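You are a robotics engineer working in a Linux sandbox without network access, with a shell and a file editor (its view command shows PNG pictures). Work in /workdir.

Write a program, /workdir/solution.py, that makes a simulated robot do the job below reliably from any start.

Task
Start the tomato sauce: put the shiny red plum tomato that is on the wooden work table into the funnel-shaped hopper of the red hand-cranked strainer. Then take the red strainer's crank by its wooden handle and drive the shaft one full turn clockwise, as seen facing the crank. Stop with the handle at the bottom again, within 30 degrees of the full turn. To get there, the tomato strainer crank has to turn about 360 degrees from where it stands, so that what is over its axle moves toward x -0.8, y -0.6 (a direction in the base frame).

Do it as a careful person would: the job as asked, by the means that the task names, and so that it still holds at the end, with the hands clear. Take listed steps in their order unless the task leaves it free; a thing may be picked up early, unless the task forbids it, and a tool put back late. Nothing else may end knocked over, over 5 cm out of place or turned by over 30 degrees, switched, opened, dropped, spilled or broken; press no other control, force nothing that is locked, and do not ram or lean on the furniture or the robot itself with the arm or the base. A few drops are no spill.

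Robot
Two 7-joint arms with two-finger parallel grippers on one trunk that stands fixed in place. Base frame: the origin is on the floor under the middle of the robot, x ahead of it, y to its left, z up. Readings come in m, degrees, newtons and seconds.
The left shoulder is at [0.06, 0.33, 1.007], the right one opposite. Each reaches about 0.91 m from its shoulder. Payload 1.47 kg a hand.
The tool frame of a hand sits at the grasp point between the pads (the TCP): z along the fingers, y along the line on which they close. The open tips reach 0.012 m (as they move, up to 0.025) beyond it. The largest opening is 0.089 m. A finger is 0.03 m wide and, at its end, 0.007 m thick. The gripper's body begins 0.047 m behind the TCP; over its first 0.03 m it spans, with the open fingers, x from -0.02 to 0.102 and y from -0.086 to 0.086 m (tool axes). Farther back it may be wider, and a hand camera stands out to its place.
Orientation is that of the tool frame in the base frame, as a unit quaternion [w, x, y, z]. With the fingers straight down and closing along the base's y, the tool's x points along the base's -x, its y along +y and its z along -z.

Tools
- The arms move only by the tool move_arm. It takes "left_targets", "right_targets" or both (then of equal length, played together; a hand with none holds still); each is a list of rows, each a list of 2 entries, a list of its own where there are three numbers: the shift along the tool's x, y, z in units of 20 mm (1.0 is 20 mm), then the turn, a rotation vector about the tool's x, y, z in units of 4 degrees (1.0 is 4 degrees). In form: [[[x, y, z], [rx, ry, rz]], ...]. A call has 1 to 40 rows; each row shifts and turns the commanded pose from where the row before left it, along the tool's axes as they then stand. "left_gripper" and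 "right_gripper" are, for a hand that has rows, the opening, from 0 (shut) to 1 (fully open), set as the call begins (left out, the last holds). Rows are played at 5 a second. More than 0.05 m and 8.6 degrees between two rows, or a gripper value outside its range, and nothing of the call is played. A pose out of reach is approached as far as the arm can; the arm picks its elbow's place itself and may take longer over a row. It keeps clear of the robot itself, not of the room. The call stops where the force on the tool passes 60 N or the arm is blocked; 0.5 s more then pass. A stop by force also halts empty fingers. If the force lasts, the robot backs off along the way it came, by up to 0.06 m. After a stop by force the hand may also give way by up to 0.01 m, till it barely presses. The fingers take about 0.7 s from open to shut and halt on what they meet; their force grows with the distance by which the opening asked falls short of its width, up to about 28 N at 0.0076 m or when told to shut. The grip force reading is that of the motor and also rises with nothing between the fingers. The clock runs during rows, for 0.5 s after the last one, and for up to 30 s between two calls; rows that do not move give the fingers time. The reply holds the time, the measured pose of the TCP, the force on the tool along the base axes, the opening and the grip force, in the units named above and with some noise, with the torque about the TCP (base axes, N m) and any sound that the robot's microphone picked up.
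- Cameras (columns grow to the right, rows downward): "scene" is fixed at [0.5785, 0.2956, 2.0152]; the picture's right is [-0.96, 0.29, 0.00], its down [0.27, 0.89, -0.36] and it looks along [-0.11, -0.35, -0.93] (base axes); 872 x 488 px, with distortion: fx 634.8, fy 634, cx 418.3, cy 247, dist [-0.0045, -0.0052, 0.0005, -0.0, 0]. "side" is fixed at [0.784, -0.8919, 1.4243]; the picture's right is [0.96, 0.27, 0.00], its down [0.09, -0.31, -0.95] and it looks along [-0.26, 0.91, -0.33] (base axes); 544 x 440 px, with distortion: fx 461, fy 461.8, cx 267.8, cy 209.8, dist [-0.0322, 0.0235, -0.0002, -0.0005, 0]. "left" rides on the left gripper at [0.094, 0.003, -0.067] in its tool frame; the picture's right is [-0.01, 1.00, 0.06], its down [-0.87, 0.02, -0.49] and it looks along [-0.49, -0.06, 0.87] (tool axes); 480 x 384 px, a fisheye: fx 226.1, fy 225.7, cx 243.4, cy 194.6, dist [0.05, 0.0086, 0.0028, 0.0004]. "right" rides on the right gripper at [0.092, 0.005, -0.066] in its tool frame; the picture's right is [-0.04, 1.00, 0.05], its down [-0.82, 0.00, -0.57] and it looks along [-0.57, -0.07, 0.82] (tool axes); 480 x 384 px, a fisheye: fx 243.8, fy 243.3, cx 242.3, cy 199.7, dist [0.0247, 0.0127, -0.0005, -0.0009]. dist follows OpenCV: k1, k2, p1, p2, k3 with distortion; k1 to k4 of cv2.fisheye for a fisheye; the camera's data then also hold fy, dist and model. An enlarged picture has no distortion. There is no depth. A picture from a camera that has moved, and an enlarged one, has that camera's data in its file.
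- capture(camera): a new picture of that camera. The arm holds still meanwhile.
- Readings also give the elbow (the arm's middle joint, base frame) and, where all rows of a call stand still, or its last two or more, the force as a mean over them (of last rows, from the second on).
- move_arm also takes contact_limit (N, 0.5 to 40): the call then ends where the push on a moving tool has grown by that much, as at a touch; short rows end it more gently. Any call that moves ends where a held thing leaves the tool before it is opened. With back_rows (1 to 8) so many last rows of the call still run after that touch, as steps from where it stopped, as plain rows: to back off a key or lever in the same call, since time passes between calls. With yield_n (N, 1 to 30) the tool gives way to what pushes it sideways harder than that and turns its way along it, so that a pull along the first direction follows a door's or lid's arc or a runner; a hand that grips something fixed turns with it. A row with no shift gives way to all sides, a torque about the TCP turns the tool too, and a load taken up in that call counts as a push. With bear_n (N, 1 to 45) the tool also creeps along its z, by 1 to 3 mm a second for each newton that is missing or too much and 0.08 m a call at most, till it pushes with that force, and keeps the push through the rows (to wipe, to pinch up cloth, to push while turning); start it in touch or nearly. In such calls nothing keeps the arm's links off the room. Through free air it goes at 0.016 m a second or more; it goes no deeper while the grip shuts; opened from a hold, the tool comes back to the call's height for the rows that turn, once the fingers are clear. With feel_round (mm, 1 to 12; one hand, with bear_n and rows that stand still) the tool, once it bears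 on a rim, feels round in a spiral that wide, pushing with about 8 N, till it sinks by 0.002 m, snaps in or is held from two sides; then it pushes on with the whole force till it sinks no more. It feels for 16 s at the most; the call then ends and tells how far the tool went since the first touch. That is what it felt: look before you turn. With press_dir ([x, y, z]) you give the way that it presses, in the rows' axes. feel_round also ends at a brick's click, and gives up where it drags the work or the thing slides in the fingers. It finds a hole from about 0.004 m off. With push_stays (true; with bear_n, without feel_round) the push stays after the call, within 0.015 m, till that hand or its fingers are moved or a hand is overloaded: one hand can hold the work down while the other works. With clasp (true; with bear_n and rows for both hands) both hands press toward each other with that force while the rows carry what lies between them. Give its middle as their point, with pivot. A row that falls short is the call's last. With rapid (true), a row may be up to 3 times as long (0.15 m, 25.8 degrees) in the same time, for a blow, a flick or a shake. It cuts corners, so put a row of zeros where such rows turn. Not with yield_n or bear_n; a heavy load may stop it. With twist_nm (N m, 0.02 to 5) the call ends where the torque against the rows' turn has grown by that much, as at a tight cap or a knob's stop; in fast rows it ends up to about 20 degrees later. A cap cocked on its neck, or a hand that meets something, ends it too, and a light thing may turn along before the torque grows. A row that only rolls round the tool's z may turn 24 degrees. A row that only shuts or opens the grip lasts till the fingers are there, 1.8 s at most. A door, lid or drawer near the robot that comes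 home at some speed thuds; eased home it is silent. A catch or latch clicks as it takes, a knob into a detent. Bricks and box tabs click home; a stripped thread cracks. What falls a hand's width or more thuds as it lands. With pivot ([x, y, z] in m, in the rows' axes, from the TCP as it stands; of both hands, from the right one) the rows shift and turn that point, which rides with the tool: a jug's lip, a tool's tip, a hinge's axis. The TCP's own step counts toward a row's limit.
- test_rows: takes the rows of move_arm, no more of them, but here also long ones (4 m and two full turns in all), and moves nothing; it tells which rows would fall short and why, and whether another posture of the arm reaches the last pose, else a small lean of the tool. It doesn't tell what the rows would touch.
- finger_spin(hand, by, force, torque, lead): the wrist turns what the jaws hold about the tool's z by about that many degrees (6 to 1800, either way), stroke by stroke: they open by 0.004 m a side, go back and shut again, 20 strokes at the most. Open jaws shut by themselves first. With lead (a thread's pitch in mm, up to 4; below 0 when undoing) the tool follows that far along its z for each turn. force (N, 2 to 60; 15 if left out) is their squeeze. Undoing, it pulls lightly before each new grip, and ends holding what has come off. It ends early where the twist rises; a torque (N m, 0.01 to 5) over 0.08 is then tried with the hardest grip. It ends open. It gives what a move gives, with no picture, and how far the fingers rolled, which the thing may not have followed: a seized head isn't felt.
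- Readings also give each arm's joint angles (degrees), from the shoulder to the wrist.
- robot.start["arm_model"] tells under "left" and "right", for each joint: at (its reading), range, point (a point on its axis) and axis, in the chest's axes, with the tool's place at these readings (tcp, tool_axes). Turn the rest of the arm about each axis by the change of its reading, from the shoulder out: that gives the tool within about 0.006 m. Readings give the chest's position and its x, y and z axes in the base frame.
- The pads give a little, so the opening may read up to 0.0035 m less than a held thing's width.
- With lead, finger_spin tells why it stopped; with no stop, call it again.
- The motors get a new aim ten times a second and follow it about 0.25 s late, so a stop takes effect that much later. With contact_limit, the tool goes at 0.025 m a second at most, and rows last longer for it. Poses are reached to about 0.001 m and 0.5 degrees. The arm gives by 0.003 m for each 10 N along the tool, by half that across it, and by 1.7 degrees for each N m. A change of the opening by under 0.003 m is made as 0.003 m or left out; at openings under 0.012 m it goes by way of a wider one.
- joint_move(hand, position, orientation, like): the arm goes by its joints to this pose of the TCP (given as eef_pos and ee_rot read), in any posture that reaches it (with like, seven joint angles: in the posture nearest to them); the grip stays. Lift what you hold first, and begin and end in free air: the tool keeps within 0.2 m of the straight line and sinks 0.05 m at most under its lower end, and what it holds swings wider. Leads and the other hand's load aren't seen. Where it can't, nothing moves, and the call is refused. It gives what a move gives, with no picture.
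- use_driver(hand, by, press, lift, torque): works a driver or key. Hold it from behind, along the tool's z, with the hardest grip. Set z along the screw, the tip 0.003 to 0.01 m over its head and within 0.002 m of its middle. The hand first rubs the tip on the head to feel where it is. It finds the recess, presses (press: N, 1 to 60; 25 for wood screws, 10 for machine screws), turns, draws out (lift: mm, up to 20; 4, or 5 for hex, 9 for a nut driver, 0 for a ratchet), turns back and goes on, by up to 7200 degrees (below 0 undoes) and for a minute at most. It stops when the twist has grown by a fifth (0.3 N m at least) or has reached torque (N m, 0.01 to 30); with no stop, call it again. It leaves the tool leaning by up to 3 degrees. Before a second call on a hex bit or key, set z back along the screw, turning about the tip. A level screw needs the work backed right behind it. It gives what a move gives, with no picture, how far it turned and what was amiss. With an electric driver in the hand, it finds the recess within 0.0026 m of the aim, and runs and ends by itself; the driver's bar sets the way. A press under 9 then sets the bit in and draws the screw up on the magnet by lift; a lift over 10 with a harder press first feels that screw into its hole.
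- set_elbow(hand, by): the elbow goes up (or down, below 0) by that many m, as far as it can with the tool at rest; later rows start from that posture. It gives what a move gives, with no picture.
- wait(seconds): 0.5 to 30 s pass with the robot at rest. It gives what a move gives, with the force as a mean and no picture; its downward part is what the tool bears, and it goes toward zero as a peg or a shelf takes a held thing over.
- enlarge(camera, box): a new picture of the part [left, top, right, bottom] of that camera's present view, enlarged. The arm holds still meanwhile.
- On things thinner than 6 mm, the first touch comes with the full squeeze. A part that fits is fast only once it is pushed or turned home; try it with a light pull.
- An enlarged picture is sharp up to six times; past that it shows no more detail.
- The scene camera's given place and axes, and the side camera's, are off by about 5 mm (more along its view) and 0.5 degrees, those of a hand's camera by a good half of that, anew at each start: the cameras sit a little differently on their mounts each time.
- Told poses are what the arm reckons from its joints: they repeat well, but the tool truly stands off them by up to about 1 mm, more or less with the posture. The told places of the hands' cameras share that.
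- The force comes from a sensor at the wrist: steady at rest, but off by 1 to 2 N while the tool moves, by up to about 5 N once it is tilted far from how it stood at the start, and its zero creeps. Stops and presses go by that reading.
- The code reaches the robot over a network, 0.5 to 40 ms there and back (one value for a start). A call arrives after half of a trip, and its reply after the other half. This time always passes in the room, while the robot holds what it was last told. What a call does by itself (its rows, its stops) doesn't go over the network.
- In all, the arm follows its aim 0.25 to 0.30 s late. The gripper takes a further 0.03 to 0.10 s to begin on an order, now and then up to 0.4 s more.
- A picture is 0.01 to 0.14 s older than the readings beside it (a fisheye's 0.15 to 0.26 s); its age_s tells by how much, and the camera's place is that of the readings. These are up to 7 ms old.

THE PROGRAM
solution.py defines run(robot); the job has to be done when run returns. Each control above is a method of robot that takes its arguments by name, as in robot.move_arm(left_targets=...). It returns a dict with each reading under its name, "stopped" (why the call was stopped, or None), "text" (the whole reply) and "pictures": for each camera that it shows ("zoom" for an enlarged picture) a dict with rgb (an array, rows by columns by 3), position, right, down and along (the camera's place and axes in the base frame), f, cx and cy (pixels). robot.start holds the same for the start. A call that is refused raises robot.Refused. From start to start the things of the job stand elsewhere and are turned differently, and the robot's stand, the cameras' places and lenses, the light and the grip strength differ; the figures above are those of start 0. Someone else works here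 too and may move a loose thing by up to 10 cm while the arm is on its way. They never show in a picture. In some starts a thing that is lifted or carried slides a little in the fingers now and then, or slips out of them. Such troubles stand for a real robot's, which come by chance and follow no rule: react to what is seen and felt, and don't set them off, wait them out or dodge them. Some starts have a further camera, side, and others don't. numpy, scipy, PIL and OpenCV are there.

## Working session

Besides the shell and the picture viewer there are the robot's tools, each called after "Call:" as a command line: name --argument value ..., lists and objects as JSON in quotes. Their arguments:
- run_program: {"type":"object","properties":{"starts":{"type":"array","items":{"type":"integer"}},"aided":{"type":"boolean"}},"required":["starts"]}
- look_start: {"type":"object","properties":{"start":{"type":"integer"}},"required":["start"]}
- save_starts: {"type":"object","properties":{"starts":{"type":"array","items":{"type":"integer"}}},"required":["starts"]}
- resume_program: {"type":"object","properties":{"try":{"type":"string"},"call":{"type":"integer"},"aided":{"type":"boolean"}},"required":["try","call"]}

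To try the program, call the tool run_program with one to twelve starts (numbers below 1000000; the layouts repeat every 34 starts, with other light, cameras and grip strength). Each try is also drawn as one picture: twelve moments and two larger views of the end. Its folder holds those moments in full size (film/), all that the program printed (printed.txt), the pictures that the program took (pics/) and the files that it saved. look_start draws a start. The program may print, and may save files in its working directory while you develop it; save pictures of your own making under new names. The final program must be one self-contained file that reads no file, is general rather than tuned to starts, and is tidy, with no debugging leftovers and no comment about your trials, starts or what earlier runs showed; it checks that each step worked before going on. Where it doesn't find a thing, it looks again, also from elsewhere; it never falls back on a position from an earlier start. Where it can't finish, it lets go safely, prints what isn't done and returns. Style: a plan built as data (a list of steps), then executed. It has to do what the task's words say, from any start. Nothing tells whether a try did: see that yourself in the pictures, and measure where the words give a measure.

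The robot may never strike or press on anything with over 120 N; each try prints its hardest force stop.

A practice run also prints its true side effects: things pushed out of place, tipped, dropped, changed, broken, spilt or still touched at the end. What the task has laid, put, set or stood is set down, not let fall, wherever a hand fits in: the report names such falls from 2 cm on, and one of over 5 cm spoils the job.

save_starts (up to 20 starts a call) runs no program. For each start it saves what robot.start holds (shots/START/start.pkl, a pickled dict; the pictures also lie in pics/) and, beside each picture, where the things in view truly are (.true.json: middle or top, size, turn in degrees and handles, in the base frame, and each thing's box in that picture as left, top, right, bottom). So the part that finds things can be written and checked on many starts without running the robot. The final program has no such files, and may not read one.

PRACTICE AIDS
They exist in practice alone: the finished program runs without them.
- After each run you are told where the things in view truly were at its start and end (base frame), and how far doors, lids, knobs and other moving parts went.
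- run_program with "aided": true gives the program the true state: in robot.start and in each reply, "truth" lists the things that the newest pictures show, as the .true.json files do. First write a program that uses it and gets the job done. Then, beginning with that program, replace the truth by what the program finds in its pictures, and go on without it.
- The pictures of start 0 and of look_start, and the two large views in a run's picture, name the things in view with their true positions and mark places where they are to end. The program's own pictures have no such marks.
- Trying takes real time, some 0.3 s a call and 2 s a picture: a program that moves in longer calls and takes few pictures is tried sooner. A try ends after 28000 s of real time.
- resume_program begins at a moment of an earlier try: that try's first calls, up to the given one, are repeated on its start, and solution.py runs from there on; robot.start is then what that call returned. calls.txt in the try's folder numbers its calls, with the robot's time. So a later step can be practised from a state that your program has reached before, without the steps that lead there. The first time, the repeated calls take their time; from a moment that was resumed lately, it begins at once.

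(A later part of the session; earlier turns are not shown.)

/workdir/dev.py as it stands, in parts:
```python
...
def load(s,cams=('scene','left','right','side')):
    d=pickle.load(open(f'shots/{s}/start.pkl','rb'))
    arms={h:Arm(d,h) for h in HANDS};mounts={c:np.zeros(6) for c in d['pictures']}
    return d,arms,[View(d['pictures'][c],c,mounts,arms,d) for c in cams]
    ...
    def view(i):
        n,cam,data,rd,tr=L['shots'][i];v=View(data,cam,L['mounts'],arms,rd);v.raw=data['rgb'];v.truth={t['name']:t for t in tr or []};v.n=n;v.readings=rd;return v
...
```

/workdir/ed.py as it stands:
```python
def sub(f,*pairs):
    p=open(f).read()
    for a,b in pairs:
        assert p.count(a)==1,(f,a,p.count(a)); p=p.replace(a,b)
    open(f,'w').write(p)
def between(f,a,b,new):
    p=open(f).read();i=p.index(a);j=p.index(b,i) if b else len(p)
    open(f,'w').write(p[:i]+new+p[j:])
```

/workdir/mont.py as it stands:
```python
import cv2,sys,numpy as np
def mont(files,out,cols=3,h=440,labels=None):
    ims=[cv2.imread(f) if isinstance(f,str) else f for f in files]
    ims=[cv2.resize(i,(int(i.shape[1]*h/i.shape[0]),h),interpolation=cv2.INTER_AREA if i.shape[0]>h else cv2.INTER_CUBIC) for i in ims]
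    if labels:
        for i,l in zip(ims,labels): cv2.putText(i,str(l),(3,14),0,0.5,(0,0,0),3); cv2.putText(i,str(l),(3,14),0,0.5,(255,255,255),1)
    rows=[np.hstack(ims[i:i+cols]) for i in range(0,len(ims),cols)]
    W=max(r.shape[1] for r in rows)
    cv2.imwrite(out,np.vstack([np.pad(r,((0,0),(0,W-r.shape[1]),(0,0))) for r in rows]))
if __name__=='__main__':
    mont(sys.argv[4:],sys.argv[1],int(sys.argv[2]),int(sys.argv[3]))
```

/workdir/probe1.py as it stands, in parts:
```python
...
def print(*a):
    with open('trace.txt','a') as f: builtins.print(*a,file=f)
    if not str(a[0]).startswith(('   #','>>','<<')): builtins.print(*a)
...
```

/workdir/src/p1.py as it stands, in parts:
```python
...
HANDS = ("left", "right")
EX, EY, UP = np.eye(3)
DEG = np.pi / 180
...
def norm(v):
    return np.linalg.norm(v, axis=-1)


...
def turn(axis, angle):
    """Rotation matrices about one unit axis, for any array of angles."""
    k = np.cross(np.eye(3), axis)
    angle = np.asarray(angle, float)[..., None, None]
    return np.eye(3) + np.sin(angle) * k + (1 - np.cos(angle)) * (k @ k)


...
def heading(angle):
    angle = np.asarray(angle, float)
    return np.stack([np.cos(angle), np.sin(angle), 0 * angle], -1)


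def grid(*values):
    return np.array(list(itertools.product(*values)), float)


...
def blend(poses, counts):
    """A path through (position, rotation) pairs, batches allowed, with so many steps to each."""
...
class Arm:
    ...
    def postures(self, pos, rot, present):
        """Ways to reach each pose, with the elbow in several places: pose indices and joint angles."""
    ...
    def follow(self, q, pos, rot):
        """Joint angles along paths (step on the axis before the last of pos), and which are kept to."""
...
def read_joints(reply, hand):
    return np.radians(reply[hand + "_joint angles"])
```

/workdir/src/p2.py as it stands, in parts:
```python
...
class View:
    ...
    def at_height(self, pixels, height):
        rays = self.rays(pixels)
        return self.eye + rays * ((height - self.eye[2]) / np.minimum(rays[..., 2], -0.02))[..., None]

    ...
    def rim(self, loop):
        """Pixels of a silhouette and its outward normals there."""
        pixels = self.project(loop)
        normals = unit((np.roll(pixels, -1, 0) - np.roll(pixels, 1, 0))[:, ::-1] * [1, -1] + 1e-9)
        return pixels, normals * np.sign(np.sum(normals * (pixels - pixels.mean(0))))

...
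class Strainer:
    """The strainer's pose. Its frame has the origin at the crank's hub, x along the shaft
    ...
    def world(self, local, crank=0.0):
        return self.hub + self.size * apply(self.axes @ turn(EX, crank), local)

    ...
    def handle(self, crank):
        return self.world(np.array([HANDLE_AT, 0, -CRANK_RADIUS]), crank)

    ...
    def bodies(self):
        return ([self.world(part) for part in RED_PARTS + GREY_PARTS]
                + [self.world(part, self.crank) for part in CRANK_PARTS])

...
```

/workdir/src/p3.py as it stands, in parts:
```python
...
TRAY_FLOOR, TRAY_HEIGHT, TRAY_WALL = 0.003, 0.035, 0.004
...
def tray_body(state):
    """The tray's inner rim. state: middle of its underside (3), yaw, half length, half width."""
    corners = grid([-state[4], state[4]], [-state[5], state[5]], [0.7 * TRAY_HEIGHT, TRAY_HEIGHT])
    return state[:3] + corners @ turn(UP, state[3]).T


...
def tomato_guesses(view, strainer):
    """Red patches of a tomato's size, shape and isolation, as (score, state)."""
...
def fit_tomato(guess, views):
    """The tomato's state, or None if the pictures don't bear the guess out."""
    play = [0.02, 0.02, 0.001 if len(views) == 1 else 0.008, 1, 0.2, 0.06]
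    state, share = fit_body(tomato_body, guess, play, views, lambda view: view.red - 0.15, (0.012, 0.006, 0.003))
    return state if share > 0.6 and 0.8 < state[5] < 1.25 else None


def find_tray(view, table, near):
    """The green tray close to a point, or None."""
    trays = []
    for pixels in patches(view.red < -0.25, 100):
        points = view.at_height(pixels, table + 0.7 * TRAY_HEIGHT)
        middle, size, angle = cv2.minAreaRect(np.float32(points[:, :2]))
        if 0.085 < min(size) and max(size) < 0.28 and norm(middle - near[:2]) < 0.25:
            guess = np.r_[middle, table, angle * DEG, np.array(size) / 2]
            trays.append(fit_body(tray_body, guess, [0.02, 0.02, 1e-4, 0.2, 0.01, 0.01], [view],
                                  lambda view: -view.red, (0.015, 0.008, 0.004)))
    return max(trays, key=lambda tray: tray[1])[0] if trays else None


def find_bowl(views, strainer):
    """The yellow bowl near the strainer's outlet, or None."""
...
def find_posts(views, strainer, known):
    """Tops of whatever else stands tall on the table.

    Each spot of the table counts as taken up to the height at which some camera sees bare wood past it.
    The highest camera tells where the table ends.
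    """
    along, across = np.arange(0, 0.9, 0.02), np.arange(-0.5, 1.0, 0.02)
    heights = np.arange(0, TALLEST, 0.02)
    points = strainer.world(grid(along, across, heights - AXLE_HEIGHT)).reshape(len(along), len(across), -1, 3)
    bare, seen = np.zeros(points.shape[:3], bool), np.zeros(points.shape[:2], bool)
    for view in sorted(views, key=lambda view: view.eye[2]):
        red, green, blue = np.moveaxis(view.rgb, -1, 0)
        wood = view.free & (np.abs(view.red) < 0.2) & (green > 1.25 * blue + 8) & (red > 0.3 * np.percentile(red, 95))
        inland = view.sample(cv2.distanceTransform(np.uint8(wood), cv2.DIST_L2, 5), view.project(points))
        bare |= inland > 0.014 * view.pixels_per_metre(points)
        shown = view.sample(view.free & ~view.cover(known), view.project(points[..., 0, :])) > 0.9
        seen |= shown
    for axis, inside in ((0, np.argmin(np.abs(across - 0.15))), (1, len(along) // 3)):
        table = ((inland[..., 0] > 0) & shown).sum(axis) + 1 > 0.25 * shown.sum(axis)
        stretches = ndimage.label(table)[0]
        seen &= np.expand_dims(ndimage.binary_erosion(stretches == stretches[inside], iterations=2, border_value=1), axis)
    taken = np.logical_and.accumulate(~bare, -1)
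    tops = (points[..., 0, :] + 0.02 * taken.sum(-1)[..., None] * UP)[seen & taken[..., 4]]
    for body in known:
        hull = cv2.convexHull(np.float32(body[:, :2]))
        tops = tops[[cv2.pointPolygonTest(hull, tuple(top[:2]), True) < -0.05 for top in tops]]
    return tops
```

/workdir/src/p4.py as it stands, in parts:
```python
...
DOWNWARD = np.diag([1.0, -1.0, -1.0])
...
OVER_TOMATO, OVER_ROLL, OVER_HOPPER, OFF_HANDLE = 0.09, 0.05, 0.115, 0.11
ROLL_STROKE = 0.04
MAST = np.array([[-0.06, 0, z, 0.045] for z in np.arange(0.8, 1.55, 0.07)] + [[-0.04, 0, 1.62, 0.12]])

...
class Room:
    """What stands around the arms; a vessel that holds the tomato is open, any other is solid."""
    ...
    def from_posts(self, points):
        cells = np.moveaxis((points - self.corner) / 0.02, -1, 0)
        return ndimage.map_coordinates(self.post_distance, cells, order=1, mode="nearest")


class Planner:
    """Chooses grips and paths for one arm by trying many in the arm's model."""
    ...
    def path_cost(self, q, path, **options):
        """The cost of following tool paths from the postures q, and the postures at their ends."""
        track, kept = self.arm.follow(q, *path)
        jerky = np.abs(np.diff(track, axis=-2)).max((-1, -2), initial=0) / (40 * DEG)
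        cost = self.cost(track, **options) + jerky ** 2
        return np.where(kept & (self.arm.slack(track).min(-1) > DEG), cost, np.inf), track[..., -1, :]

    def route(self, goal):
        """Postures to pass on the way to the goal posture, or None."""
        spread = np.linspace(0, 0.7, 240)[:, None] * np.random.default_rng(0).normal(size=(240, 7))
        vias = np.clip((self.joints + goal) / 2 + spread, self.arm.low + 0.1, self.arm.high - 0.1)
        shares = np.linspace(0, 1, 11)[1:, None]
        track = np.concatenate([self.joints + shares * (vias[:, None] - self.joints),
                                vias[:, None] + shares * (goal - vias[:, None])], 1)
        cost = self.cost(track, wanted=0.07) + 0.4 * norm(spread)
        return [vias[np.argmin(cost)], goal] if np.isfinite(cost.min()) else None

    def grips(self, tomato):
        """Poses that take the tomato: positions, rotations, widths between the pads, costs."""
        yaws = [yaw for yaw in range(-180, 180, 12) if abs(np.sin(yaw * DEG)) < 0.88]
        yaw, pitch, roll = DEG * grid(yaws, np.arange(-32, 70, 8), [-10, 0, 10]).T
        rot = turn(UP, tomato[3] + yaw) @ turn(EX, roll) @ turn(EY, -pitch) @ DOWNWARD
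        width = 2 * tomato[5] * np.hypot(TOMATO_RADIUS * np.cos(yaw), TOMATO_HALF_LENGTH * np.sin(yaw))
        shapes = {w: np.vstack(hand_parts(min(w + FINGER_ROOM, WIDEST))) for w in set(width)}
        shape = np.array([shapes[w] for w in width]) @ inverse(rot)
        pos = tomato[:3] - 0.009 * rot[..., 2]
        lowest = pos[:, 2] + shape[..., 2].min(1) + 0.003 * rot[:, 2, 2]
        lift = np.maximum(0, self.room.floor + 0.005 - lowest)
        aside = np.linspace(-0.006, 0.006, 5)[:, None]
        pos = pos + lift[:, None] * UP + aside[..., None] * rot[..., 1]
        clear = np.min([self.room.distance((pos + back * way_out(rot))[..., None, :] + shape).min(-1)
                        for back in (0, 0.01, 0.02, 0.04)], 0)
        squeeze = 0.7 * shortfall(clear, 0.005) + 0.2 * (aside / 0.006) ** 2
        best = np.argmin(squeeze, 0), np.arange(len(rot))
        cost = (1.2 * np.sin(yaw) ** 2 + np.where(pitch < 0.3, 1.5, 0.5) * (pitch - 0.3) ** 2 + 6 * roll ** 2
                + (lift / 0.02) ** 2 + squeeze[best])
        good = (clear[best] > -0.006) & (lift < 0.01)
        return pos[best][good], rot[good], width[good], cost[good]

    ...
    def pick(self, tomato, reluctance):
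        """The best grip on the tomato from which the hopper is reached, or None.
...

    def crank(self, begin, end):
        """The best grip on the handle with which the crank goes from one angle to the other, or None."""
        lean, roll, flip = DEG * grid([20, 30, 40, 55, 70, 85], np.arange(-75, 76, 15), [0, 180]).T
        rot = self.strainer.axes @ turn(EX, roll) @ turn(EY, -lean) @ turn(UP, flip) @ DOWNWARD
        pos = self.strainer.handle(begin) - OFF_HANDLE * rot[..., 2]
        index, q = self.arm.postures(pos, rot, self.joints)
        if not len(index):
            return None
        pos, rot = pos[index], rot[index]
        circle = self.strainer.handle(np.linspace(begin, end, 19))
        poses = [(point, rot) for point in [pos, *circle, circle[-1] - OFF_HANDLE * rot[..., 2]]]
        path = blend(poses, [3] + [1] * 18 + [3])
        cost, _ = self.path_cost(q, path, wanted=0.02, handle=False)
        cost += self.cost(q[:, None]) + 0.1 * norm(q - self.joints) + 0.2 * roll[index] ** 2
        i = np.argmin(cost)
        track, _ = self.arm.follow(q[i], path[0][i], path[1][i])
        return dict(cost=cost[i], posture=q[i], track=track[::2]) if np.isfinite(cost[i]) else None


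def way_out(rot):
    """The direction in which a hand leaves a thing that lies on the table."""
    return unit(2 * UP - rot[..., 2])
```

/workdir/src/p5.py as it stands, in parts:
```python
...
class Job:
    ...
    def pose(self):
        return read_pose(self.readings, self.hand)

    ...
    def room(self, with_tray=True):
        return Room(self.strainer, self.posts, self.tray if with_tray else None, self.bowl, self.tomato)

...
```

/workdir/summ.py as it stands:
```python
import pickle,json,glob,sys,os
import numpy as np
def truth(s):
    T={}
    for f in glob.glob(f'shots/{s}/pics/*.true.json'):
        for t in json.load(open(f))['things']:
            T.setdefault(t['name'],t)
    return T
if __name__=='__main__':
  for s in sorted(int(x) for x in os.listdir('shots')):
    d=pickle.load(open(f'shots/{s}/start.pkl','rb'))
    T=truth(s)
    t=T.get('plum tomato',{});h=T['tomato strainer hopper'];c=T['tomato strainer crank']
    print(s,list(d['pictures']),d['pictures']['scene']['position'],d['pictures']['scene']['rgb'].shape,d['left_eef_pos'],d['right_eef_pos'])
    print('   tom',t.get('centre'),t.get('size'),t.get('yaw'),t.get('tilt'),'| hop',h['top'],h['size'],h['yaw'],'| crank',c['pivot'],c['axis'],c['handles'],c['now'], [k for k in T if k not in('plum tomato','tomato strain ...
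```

View /workdir/pics/a.png

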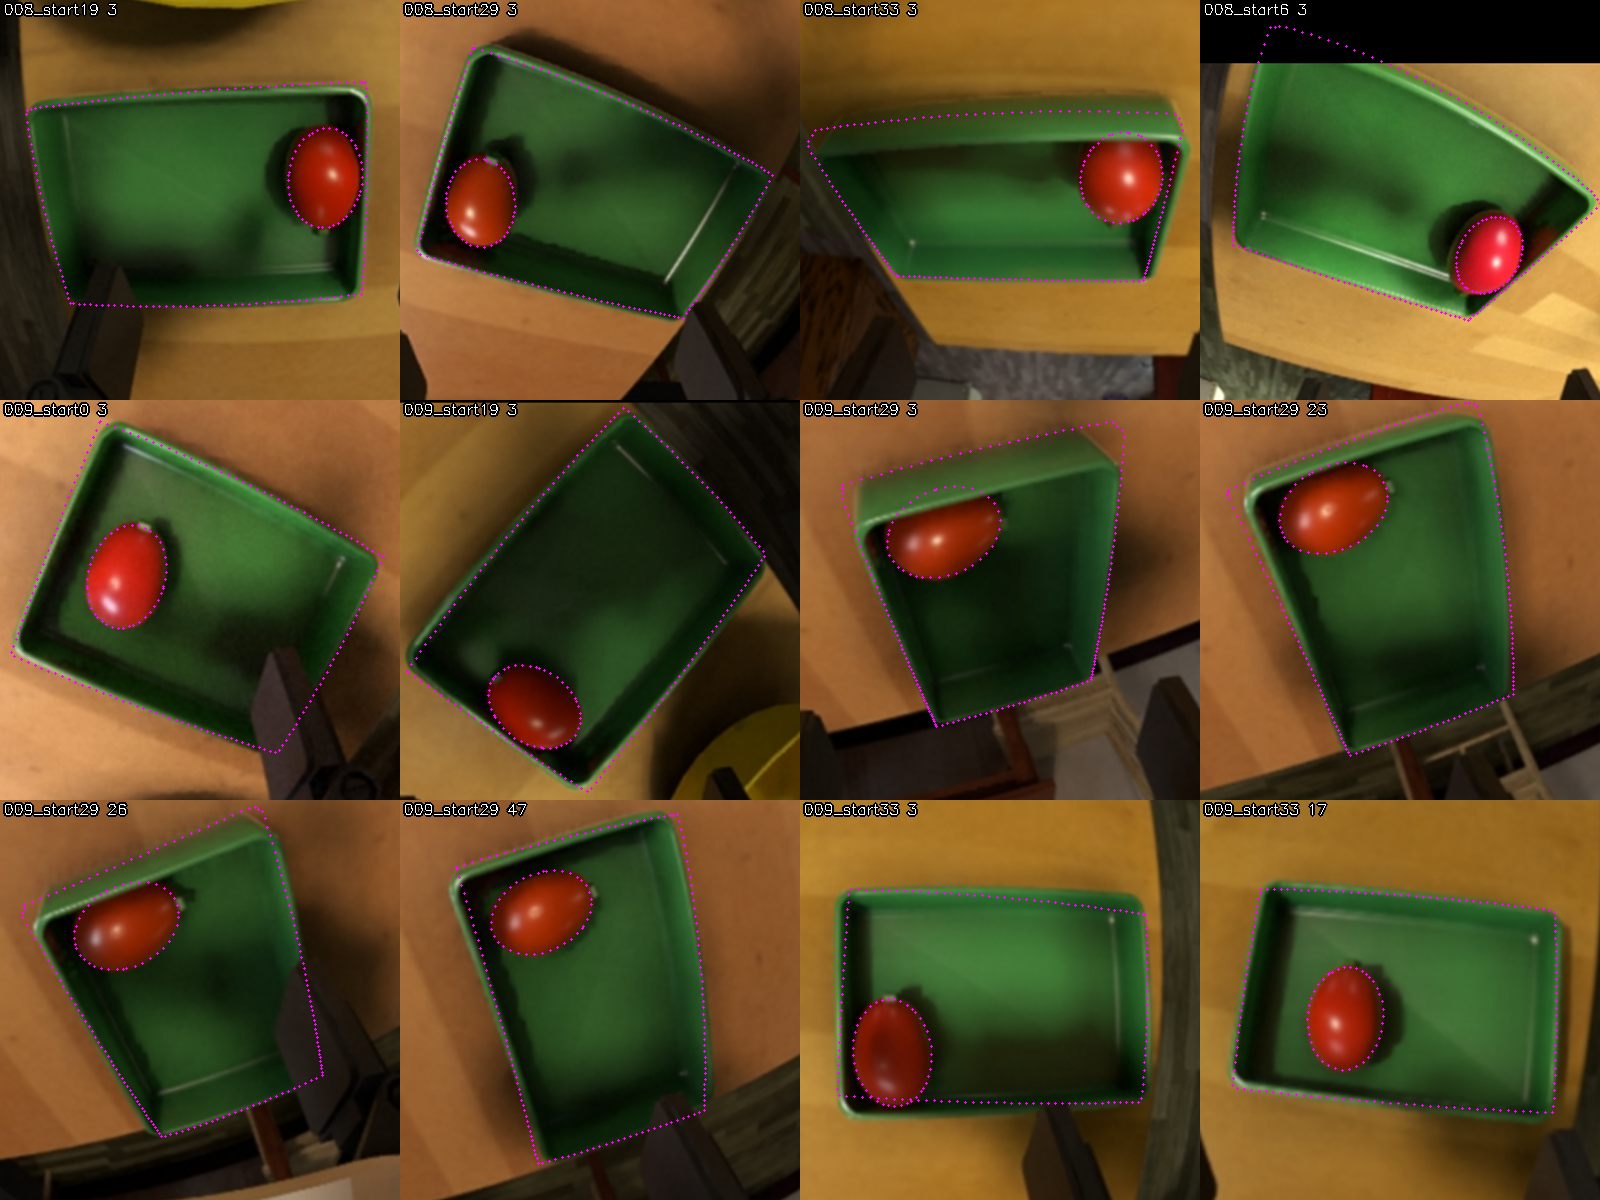

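View /workdir/pics/b.png

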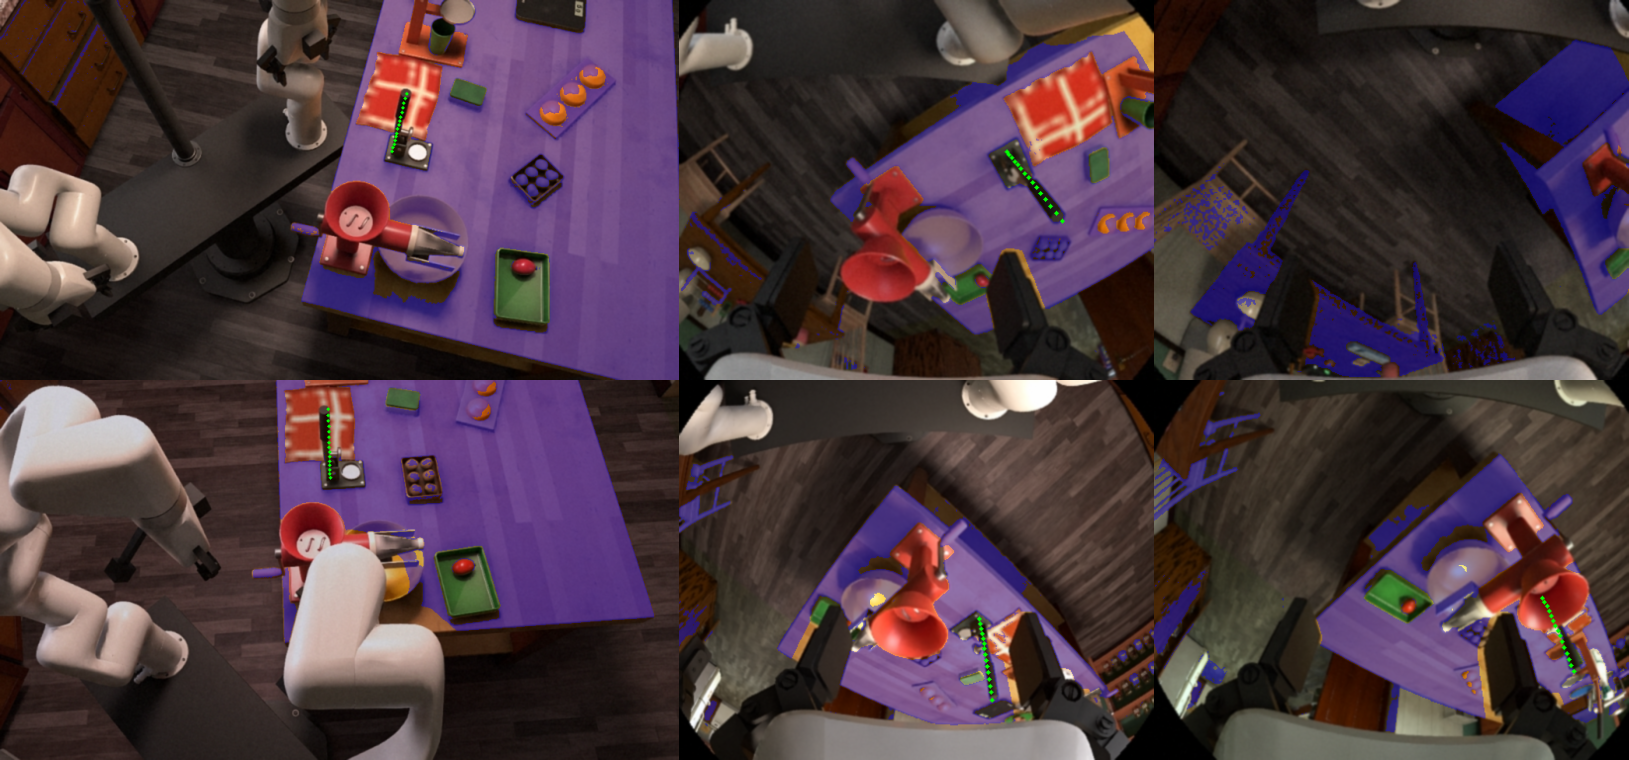

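```bash
cd /workdir && export OMP_NUM_THREADS=1 OPENBLAS_NUM_THREADS=1; python - <<'E'
from ed import *
sub('src/p3.py',
('''    """The tray's inner rim. state: middle of its underside (3), yaw, half length, half width."""
    corners = grid([-state[4], state[4]], [-state[5], state[5]], [0.7 * TRAY_HEIGHT, TRAY_HEIGHT])''',
'''    """The space within the tray's walls. state: middle of its underside (3), yaw, half length, half width."""
    corners = grid([-state[4], state[4]], [-state[5], state[5]], [0, TRAY_HEIGHT])'''),
('''        points = view.at_height(pixels, table + 0.7 * TRAY_HEIGHT)
        middle, size, angle = cv2.minAreaRect(np.float32(points[:, :2]))
        if 0.085 < min(size)''','''        foot, rim = (cv2.convexHull(np.float32(view.at_height(pixels, table + z)[:, :2])) for z in (0, TRAY_HEIGHT))
        area, common = cv2.intersectConvexConvex(foot, rim)
        middle, size, angle = cv2.minAreaRect(common if area > 0 else rim)
        if 0.065 < min(size)'''),
('''        stretches = ndimage.label(table)[0]
''','''        table[:inside] |= axis == 1
        stretches = ndimage.label(table)[0]
'''),
('''    for body in known:
        hull = cv2.convexHull(np.float32(body[:, :2]))
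        tops = tops[[cv2.pointPolygonTest(hull, tuple(top[:2]), True) < -0.05 for top in tops]]
    return tops
''','''    return apart_from(tops, known)


def apart_from(tops, bodies):
    """The tops that don't belong to these bodies."""
    for body in bodies:
        hull = cv2.convexHull(np.float32(body[:, :2]))
        tops = tops[[cv2.pointPolygonTest(hull, tuple(top[:2]), True) < -0.05 for top in tops]]
    return tops
'''))
between('src/p4.py','    def crank(self','def way_out','''    def crank(self, begin, end):
        """The best grip on the handle with which the crank goes from one angle to the other, or None.

        The handle doesn't spin on its lever, so the hand turns along with it and takes a new grip after each stroke.
        """
        count = int(np.ceil(abs(end - begin) / LONGEST_STROKE))
        stroke = (end - begin) / count
        lean, roll, flip = DEG * grid([20, 30, 40, 55, 70], np.arange(-60, 61, 15), [0, 180]).T
        rot = self.strainer.axes @ turn(EX, roll - stroke / 2) @ turn(EY, -lean) @ turn(UP, flip) @ DOWNWARD
        pos = self.strainer.handle(begin) - OFF_HANDLE * rot[..., 2]
        index, q = self.arm.postures(pos, rot, self.joints)
        if not len(index):
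            return None
        poses = [(pos[index], rot[index])]
        for done, share in itertools.product(range(count), (0, 0.5, 1)):
            poses.append((self.strainer.handle(begin + (done + share) * stroke),
                          turn(self.strainer.shaft, share * stroke) @ rot[index]))
        poses.append((poses[-1][0] - OFF_HANDLE * poses[-1][1][..., 2], poses[-1][1]))
        path = blend(poses, [3, 2, 2] * count + [3])
        cost, _ = self.path_cost(q, path, wanted=0.02, handle=False)
        cost += self.cost(q[:, None]) + 0.1 * norm(q - self.joints) + 0.2 * roll[index] ** 2
        i = np.argmin(cost)
        track, _ = self.arm.follow(q[i], path[0][i], path[1][i])
        return dict(cost=cost[i], posture=q[i], track=track[::3], strokes=count) if np.isfinite(cost[i]) else None


''')
sub('src/p4.py',('''ROLL_STROKE = 0.04
''','''ROLL_STROKE, LONGEST_STROKE = 0.04, 65 * DEG
'''),
('''        return [vias[np.argmin(cost)], goal] if np.isfinite(cost.min()) else None''',
'''        cost[0] -= 0.3
        if not np.isfinite(cost.min()):
            return None
        return [vias[np.argmin(cost)], goal] if np.argmin(cost) else [goal]'''),
('''                + (lift / 0.02) ** 2 + squeeze[best])''','''                + (lift * rot[:, 2, 2] / 0.009) ** 2 + squeeze[best])'''))
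E
cat > t9.py <<'E'
from dev import *
import sys
cache=pickle.load(open('fits.pkl','rb'))
for s in map(int,sys.argv[1:]):
    d,arms,V=load(s,('scene','left','right'))
    S=Strainer(cache[s][0]);V[0].mounts.update(cache[s][1]);v=V[0]
    if s==7: print('mast',v.at_height(np.array([186,155])*v.shape[0]/380,.745))
    tom=fit_tomato(max(tomato_guesses(v,S),key=lambda g:g[0])[1],[v]);tray=find_tray(v,S.table,tom);bowl=find_bowl(V,S)
    B=[f(x) for f,x in ((bowl_body,bowl),) if x is not None]+S.bodies()
    posts=apart_from(find_posts(V,S,B),[tray_body(tray)]);room=Room(S,posts,None,bowl,tom)
    t=time.time();PL={h:Planner(arms[h],read_joints(d,h),room) for h in HANDS}
    P={h:PL[h].pick(tom,.1) for h in HANDS};t1=time.time()
    C={h:PL[h].crank(0,2*np.pi) for h in HANDS};t2=time.time()
    f=lambda P:' '.join('%.1f'%p['cost'] if p else '-' for p in P.values())
    o=f'{s} post {room.from_posts(S.world(np.array([[.117,.3,.1]])))[0]:.2f} pick {f(P)}'
    h=min(HANDS,key=lambda h:P[h]['cost'] if P[h] else 1e9);p=P[h]
    if p:
        R=p['grip'][1];o+=' pitch %d off %d deep %.0f q4 %d lean %d'%(np.arcsin(R[2,0])/DEG,np.arcsin(abs(R[:,1]@heading(tom[3])))/DEG,1e3*(tom[:3]-p['grip'][0])@R[:,2],p['posture'][3]/DEG,np.arccos(-p['drop'][1][2,2])/DEG+.1)
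    h=min(HANDS,key=lambda h:C[h]['cost'] if C[h] else 1e9);c=C[h];o+=f' | crank {f(C)}'
    if c: R=S.axes.T@arms[h].pose(c['posture'])[1];o+=' lean %d roll %d %s'%(np.arcsin(R[0,2])/DEG+.1,np.arctan2(R[1,2],-R[2,2])/DEG,'out' if R[0,0]<0 else 'in')
    print(' '.join(o.split()),'%.0f %.0fs'%(t1-t,t2-t1),flush=True)
E
python t9.py $(seq 0 16) > /tmp/a.out & python t9.py $(seq 17 33) > /tmp/b.out; wait; cat /tmp/a.out /tmp/b.out
```

```text
0 post 0.01 pick - 1.4 pitch 24 off 24 deep 14 q4 53 lean 18 | crank 1.7 - lean 20 roll -44 out 3 1s
1 post 0.00 pick - 1.8 pitch 39 off 12 deep 16 q4 50 lean 24 | crank 2.6 - lean 20 roll -44 out 2 1s
2 post 0.00 pick - 1.8 pitch 32 off 59 deep 12 q4 51 lean 24 | crank 2.8 - lean 20 roll -59 out 4 1s
3 post 0.00 pick - 1.1 pitch 24 off 11 deep 13 q4 51 lean 18 | crank 2.4 - lean 20 roll -45 out 3 1s
4 post 0.01 pick - 0.9 pitch 8 off 0 deep 12 q4 50 lean 18 | crank 2.5 - lean 20 roll -45 out 3 1s
5 post 0.01 pick - 0.7 pitch 8 off 0 deep 12 q4 48 lean 0 | crank 1.8 3.5 lean 30 roll -30 out 2 1s
6 post 0.00 pick - 0.9 pitch 24 off 12 deep 12 q4 54 lean 18 | crank 1.9 - lean 20 roll -45 out 2 1s
mast [-0.0956 -0.0045  0.745 ]
7 post 0.00 pick 2.0 - pitch 39 off 48 deep 12 q4 96 lean 0 | crank 2.1 1.9 lean 40 roll -45 out 2 1s
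8 post 0.01 pick - 1.6 pitch 24 off 48 deep 13 q4 45 lean 18 | crank 2.1 - lean 30 roll -45 out 3 1s
9 post 0.01 pick - 9.5 pitch 48 off 12 deep 15 q4 54 lean 18 | crank 2.3 - lean 20 roll -44 out 3 1s
10 post 0.00 pick - 1.7 pitch 32 off 36 deep 11 q4 49 lean 24 | crank 1.8 - lean 20 roll -44 out 4 1s
11 post 0.00 pick - 2.4 pitch 48 off 24 deep 15 q4 58 lean 30 | crank 2.1 - lean 20 roll -45 out 4 1s
12 post 0.01 pick - 0.5 pitch 8 off 0 deep 10 q4 72 lean 0 | crank 1.4 1.5 lean 55 roll -45 in 3 1s
13 post 0.00 pick - 0.4 pitch 8 off 0 deep 11 q4 61 lean 0 | crank 1.2 2.6 lean 40 roll -45 out 2 1s
14 post 0.01 pick - 0.5 pitch 0 off 0 deep 9 q4 57 lean 0 | crank 1.6 1.4 lean 40 roll -15 out 2 1s
15 post 0.00 pick - 1.6 pitch 32 off 24 deep 14 q4 57 lean 24 | crank 2.9 - lean 20 roll -59 out 3 1s
16 post 0.01 pick - 0.3 pitch 16 off 0 deep 10 q4 104 lean 0 | crank 1.1 3.3 lean 55 roll -30 in 3 1s
17 post 0.00 pick - 6.1 pitch 32 off 24 deep 12 q4 47 lean 18 | crank 1.9 - lean 30 roll -44 out 3 1s
18 post 0.00 pick - 1.8 pitch 24 off 48 deep 13 q4 46 lean 18 | crank 2.4 - lean 20 roll -45 out 3 1s
19 post 0.00 pick - 0.5 pitch 16 off 0 deep 13 q4 87 lean 0 | crank 1.1 3.1 lean 55 roll -44 in 2 1s
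20 post 0.00 pick 5.2 1.6 pitch 16 off 36 deep 12 q4 53 lean 24 | crank 2.6 - lean 20 roll -45 out 3 1s
21 post 0.00 pick - 0.8 pitch 8 off 0 deep 13 q4 51 lean 0 | crank 2.0 - lean 30 roll -29 out 2 1s
22 post 0.01 pick - 0.6 pitch 8 off 0 deep 12 q4 59 lean 0 | crank 2.5 - lean 20 roll -29 out 2 1s
23 post 0.01 pick - 1.0 pitch 24 off 12 deep 15 q4 48 lean 0 | crank 1.6 - lean 20 roll -29 out 2 1s
24 post 0.01 pick - - | crank 1.4 1.7 lean 40 roll -14 out 2 2s
25 post 0.00 pick - 0.8 pitch 16 off 0 deep 13 q4 48 lean 6 | crank 4.5 - lean 20 roll -14 out 3 1s
26 post 0.00 pick 22.3 3.4 pitch 16 off 12 deep 13 q4 41 lean 24 | crank 2.7 - lean 20 roll -59 out 4 1s
27 post 0.01 pick - 0.9 pitch 8 off 24 deep 11 q4 46 lean 12 | crank 2.2 - lean 30 roll -44 out 3 1s
28 post 0.00 pick 4.3 1.7 pitch 32 off 48 deep 11 q4 53 lean 24 | crank 2.5 - lean 20 roll -59 out 4 1s
29 post 0.00 pick - 0.5 pitch 8 off 12 deep 11 q4 46 lean 0 | crank 1.5 1.3 lean 40 roll -15 out 3 1s
30 post 0.01 pick - 0.5 pitch 0 off 0 deep 10 q4 53 lean 0 | crank 1.8 1.3 lean 40 roll -15 out 2 1s
31 post 0.01 pick - 1.6 pitch 32 off 11 deep 15 q4 46 lean 24 | crank 1.9 - lean 20 roll -45 out 3 1s
32 post 0.00 pick - 0.6 pitch 0 off 0 deep 12 q4 66 lean 0 | crank 1.7 1.5 lean 40 roll -14 out 2 1s
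33 post 0.00 pick - 1.2 pitch 24 off 24 deep 13 q4 51 lean 18 | crank 1.6 - lean 20 roll -44 out 2 1s
```

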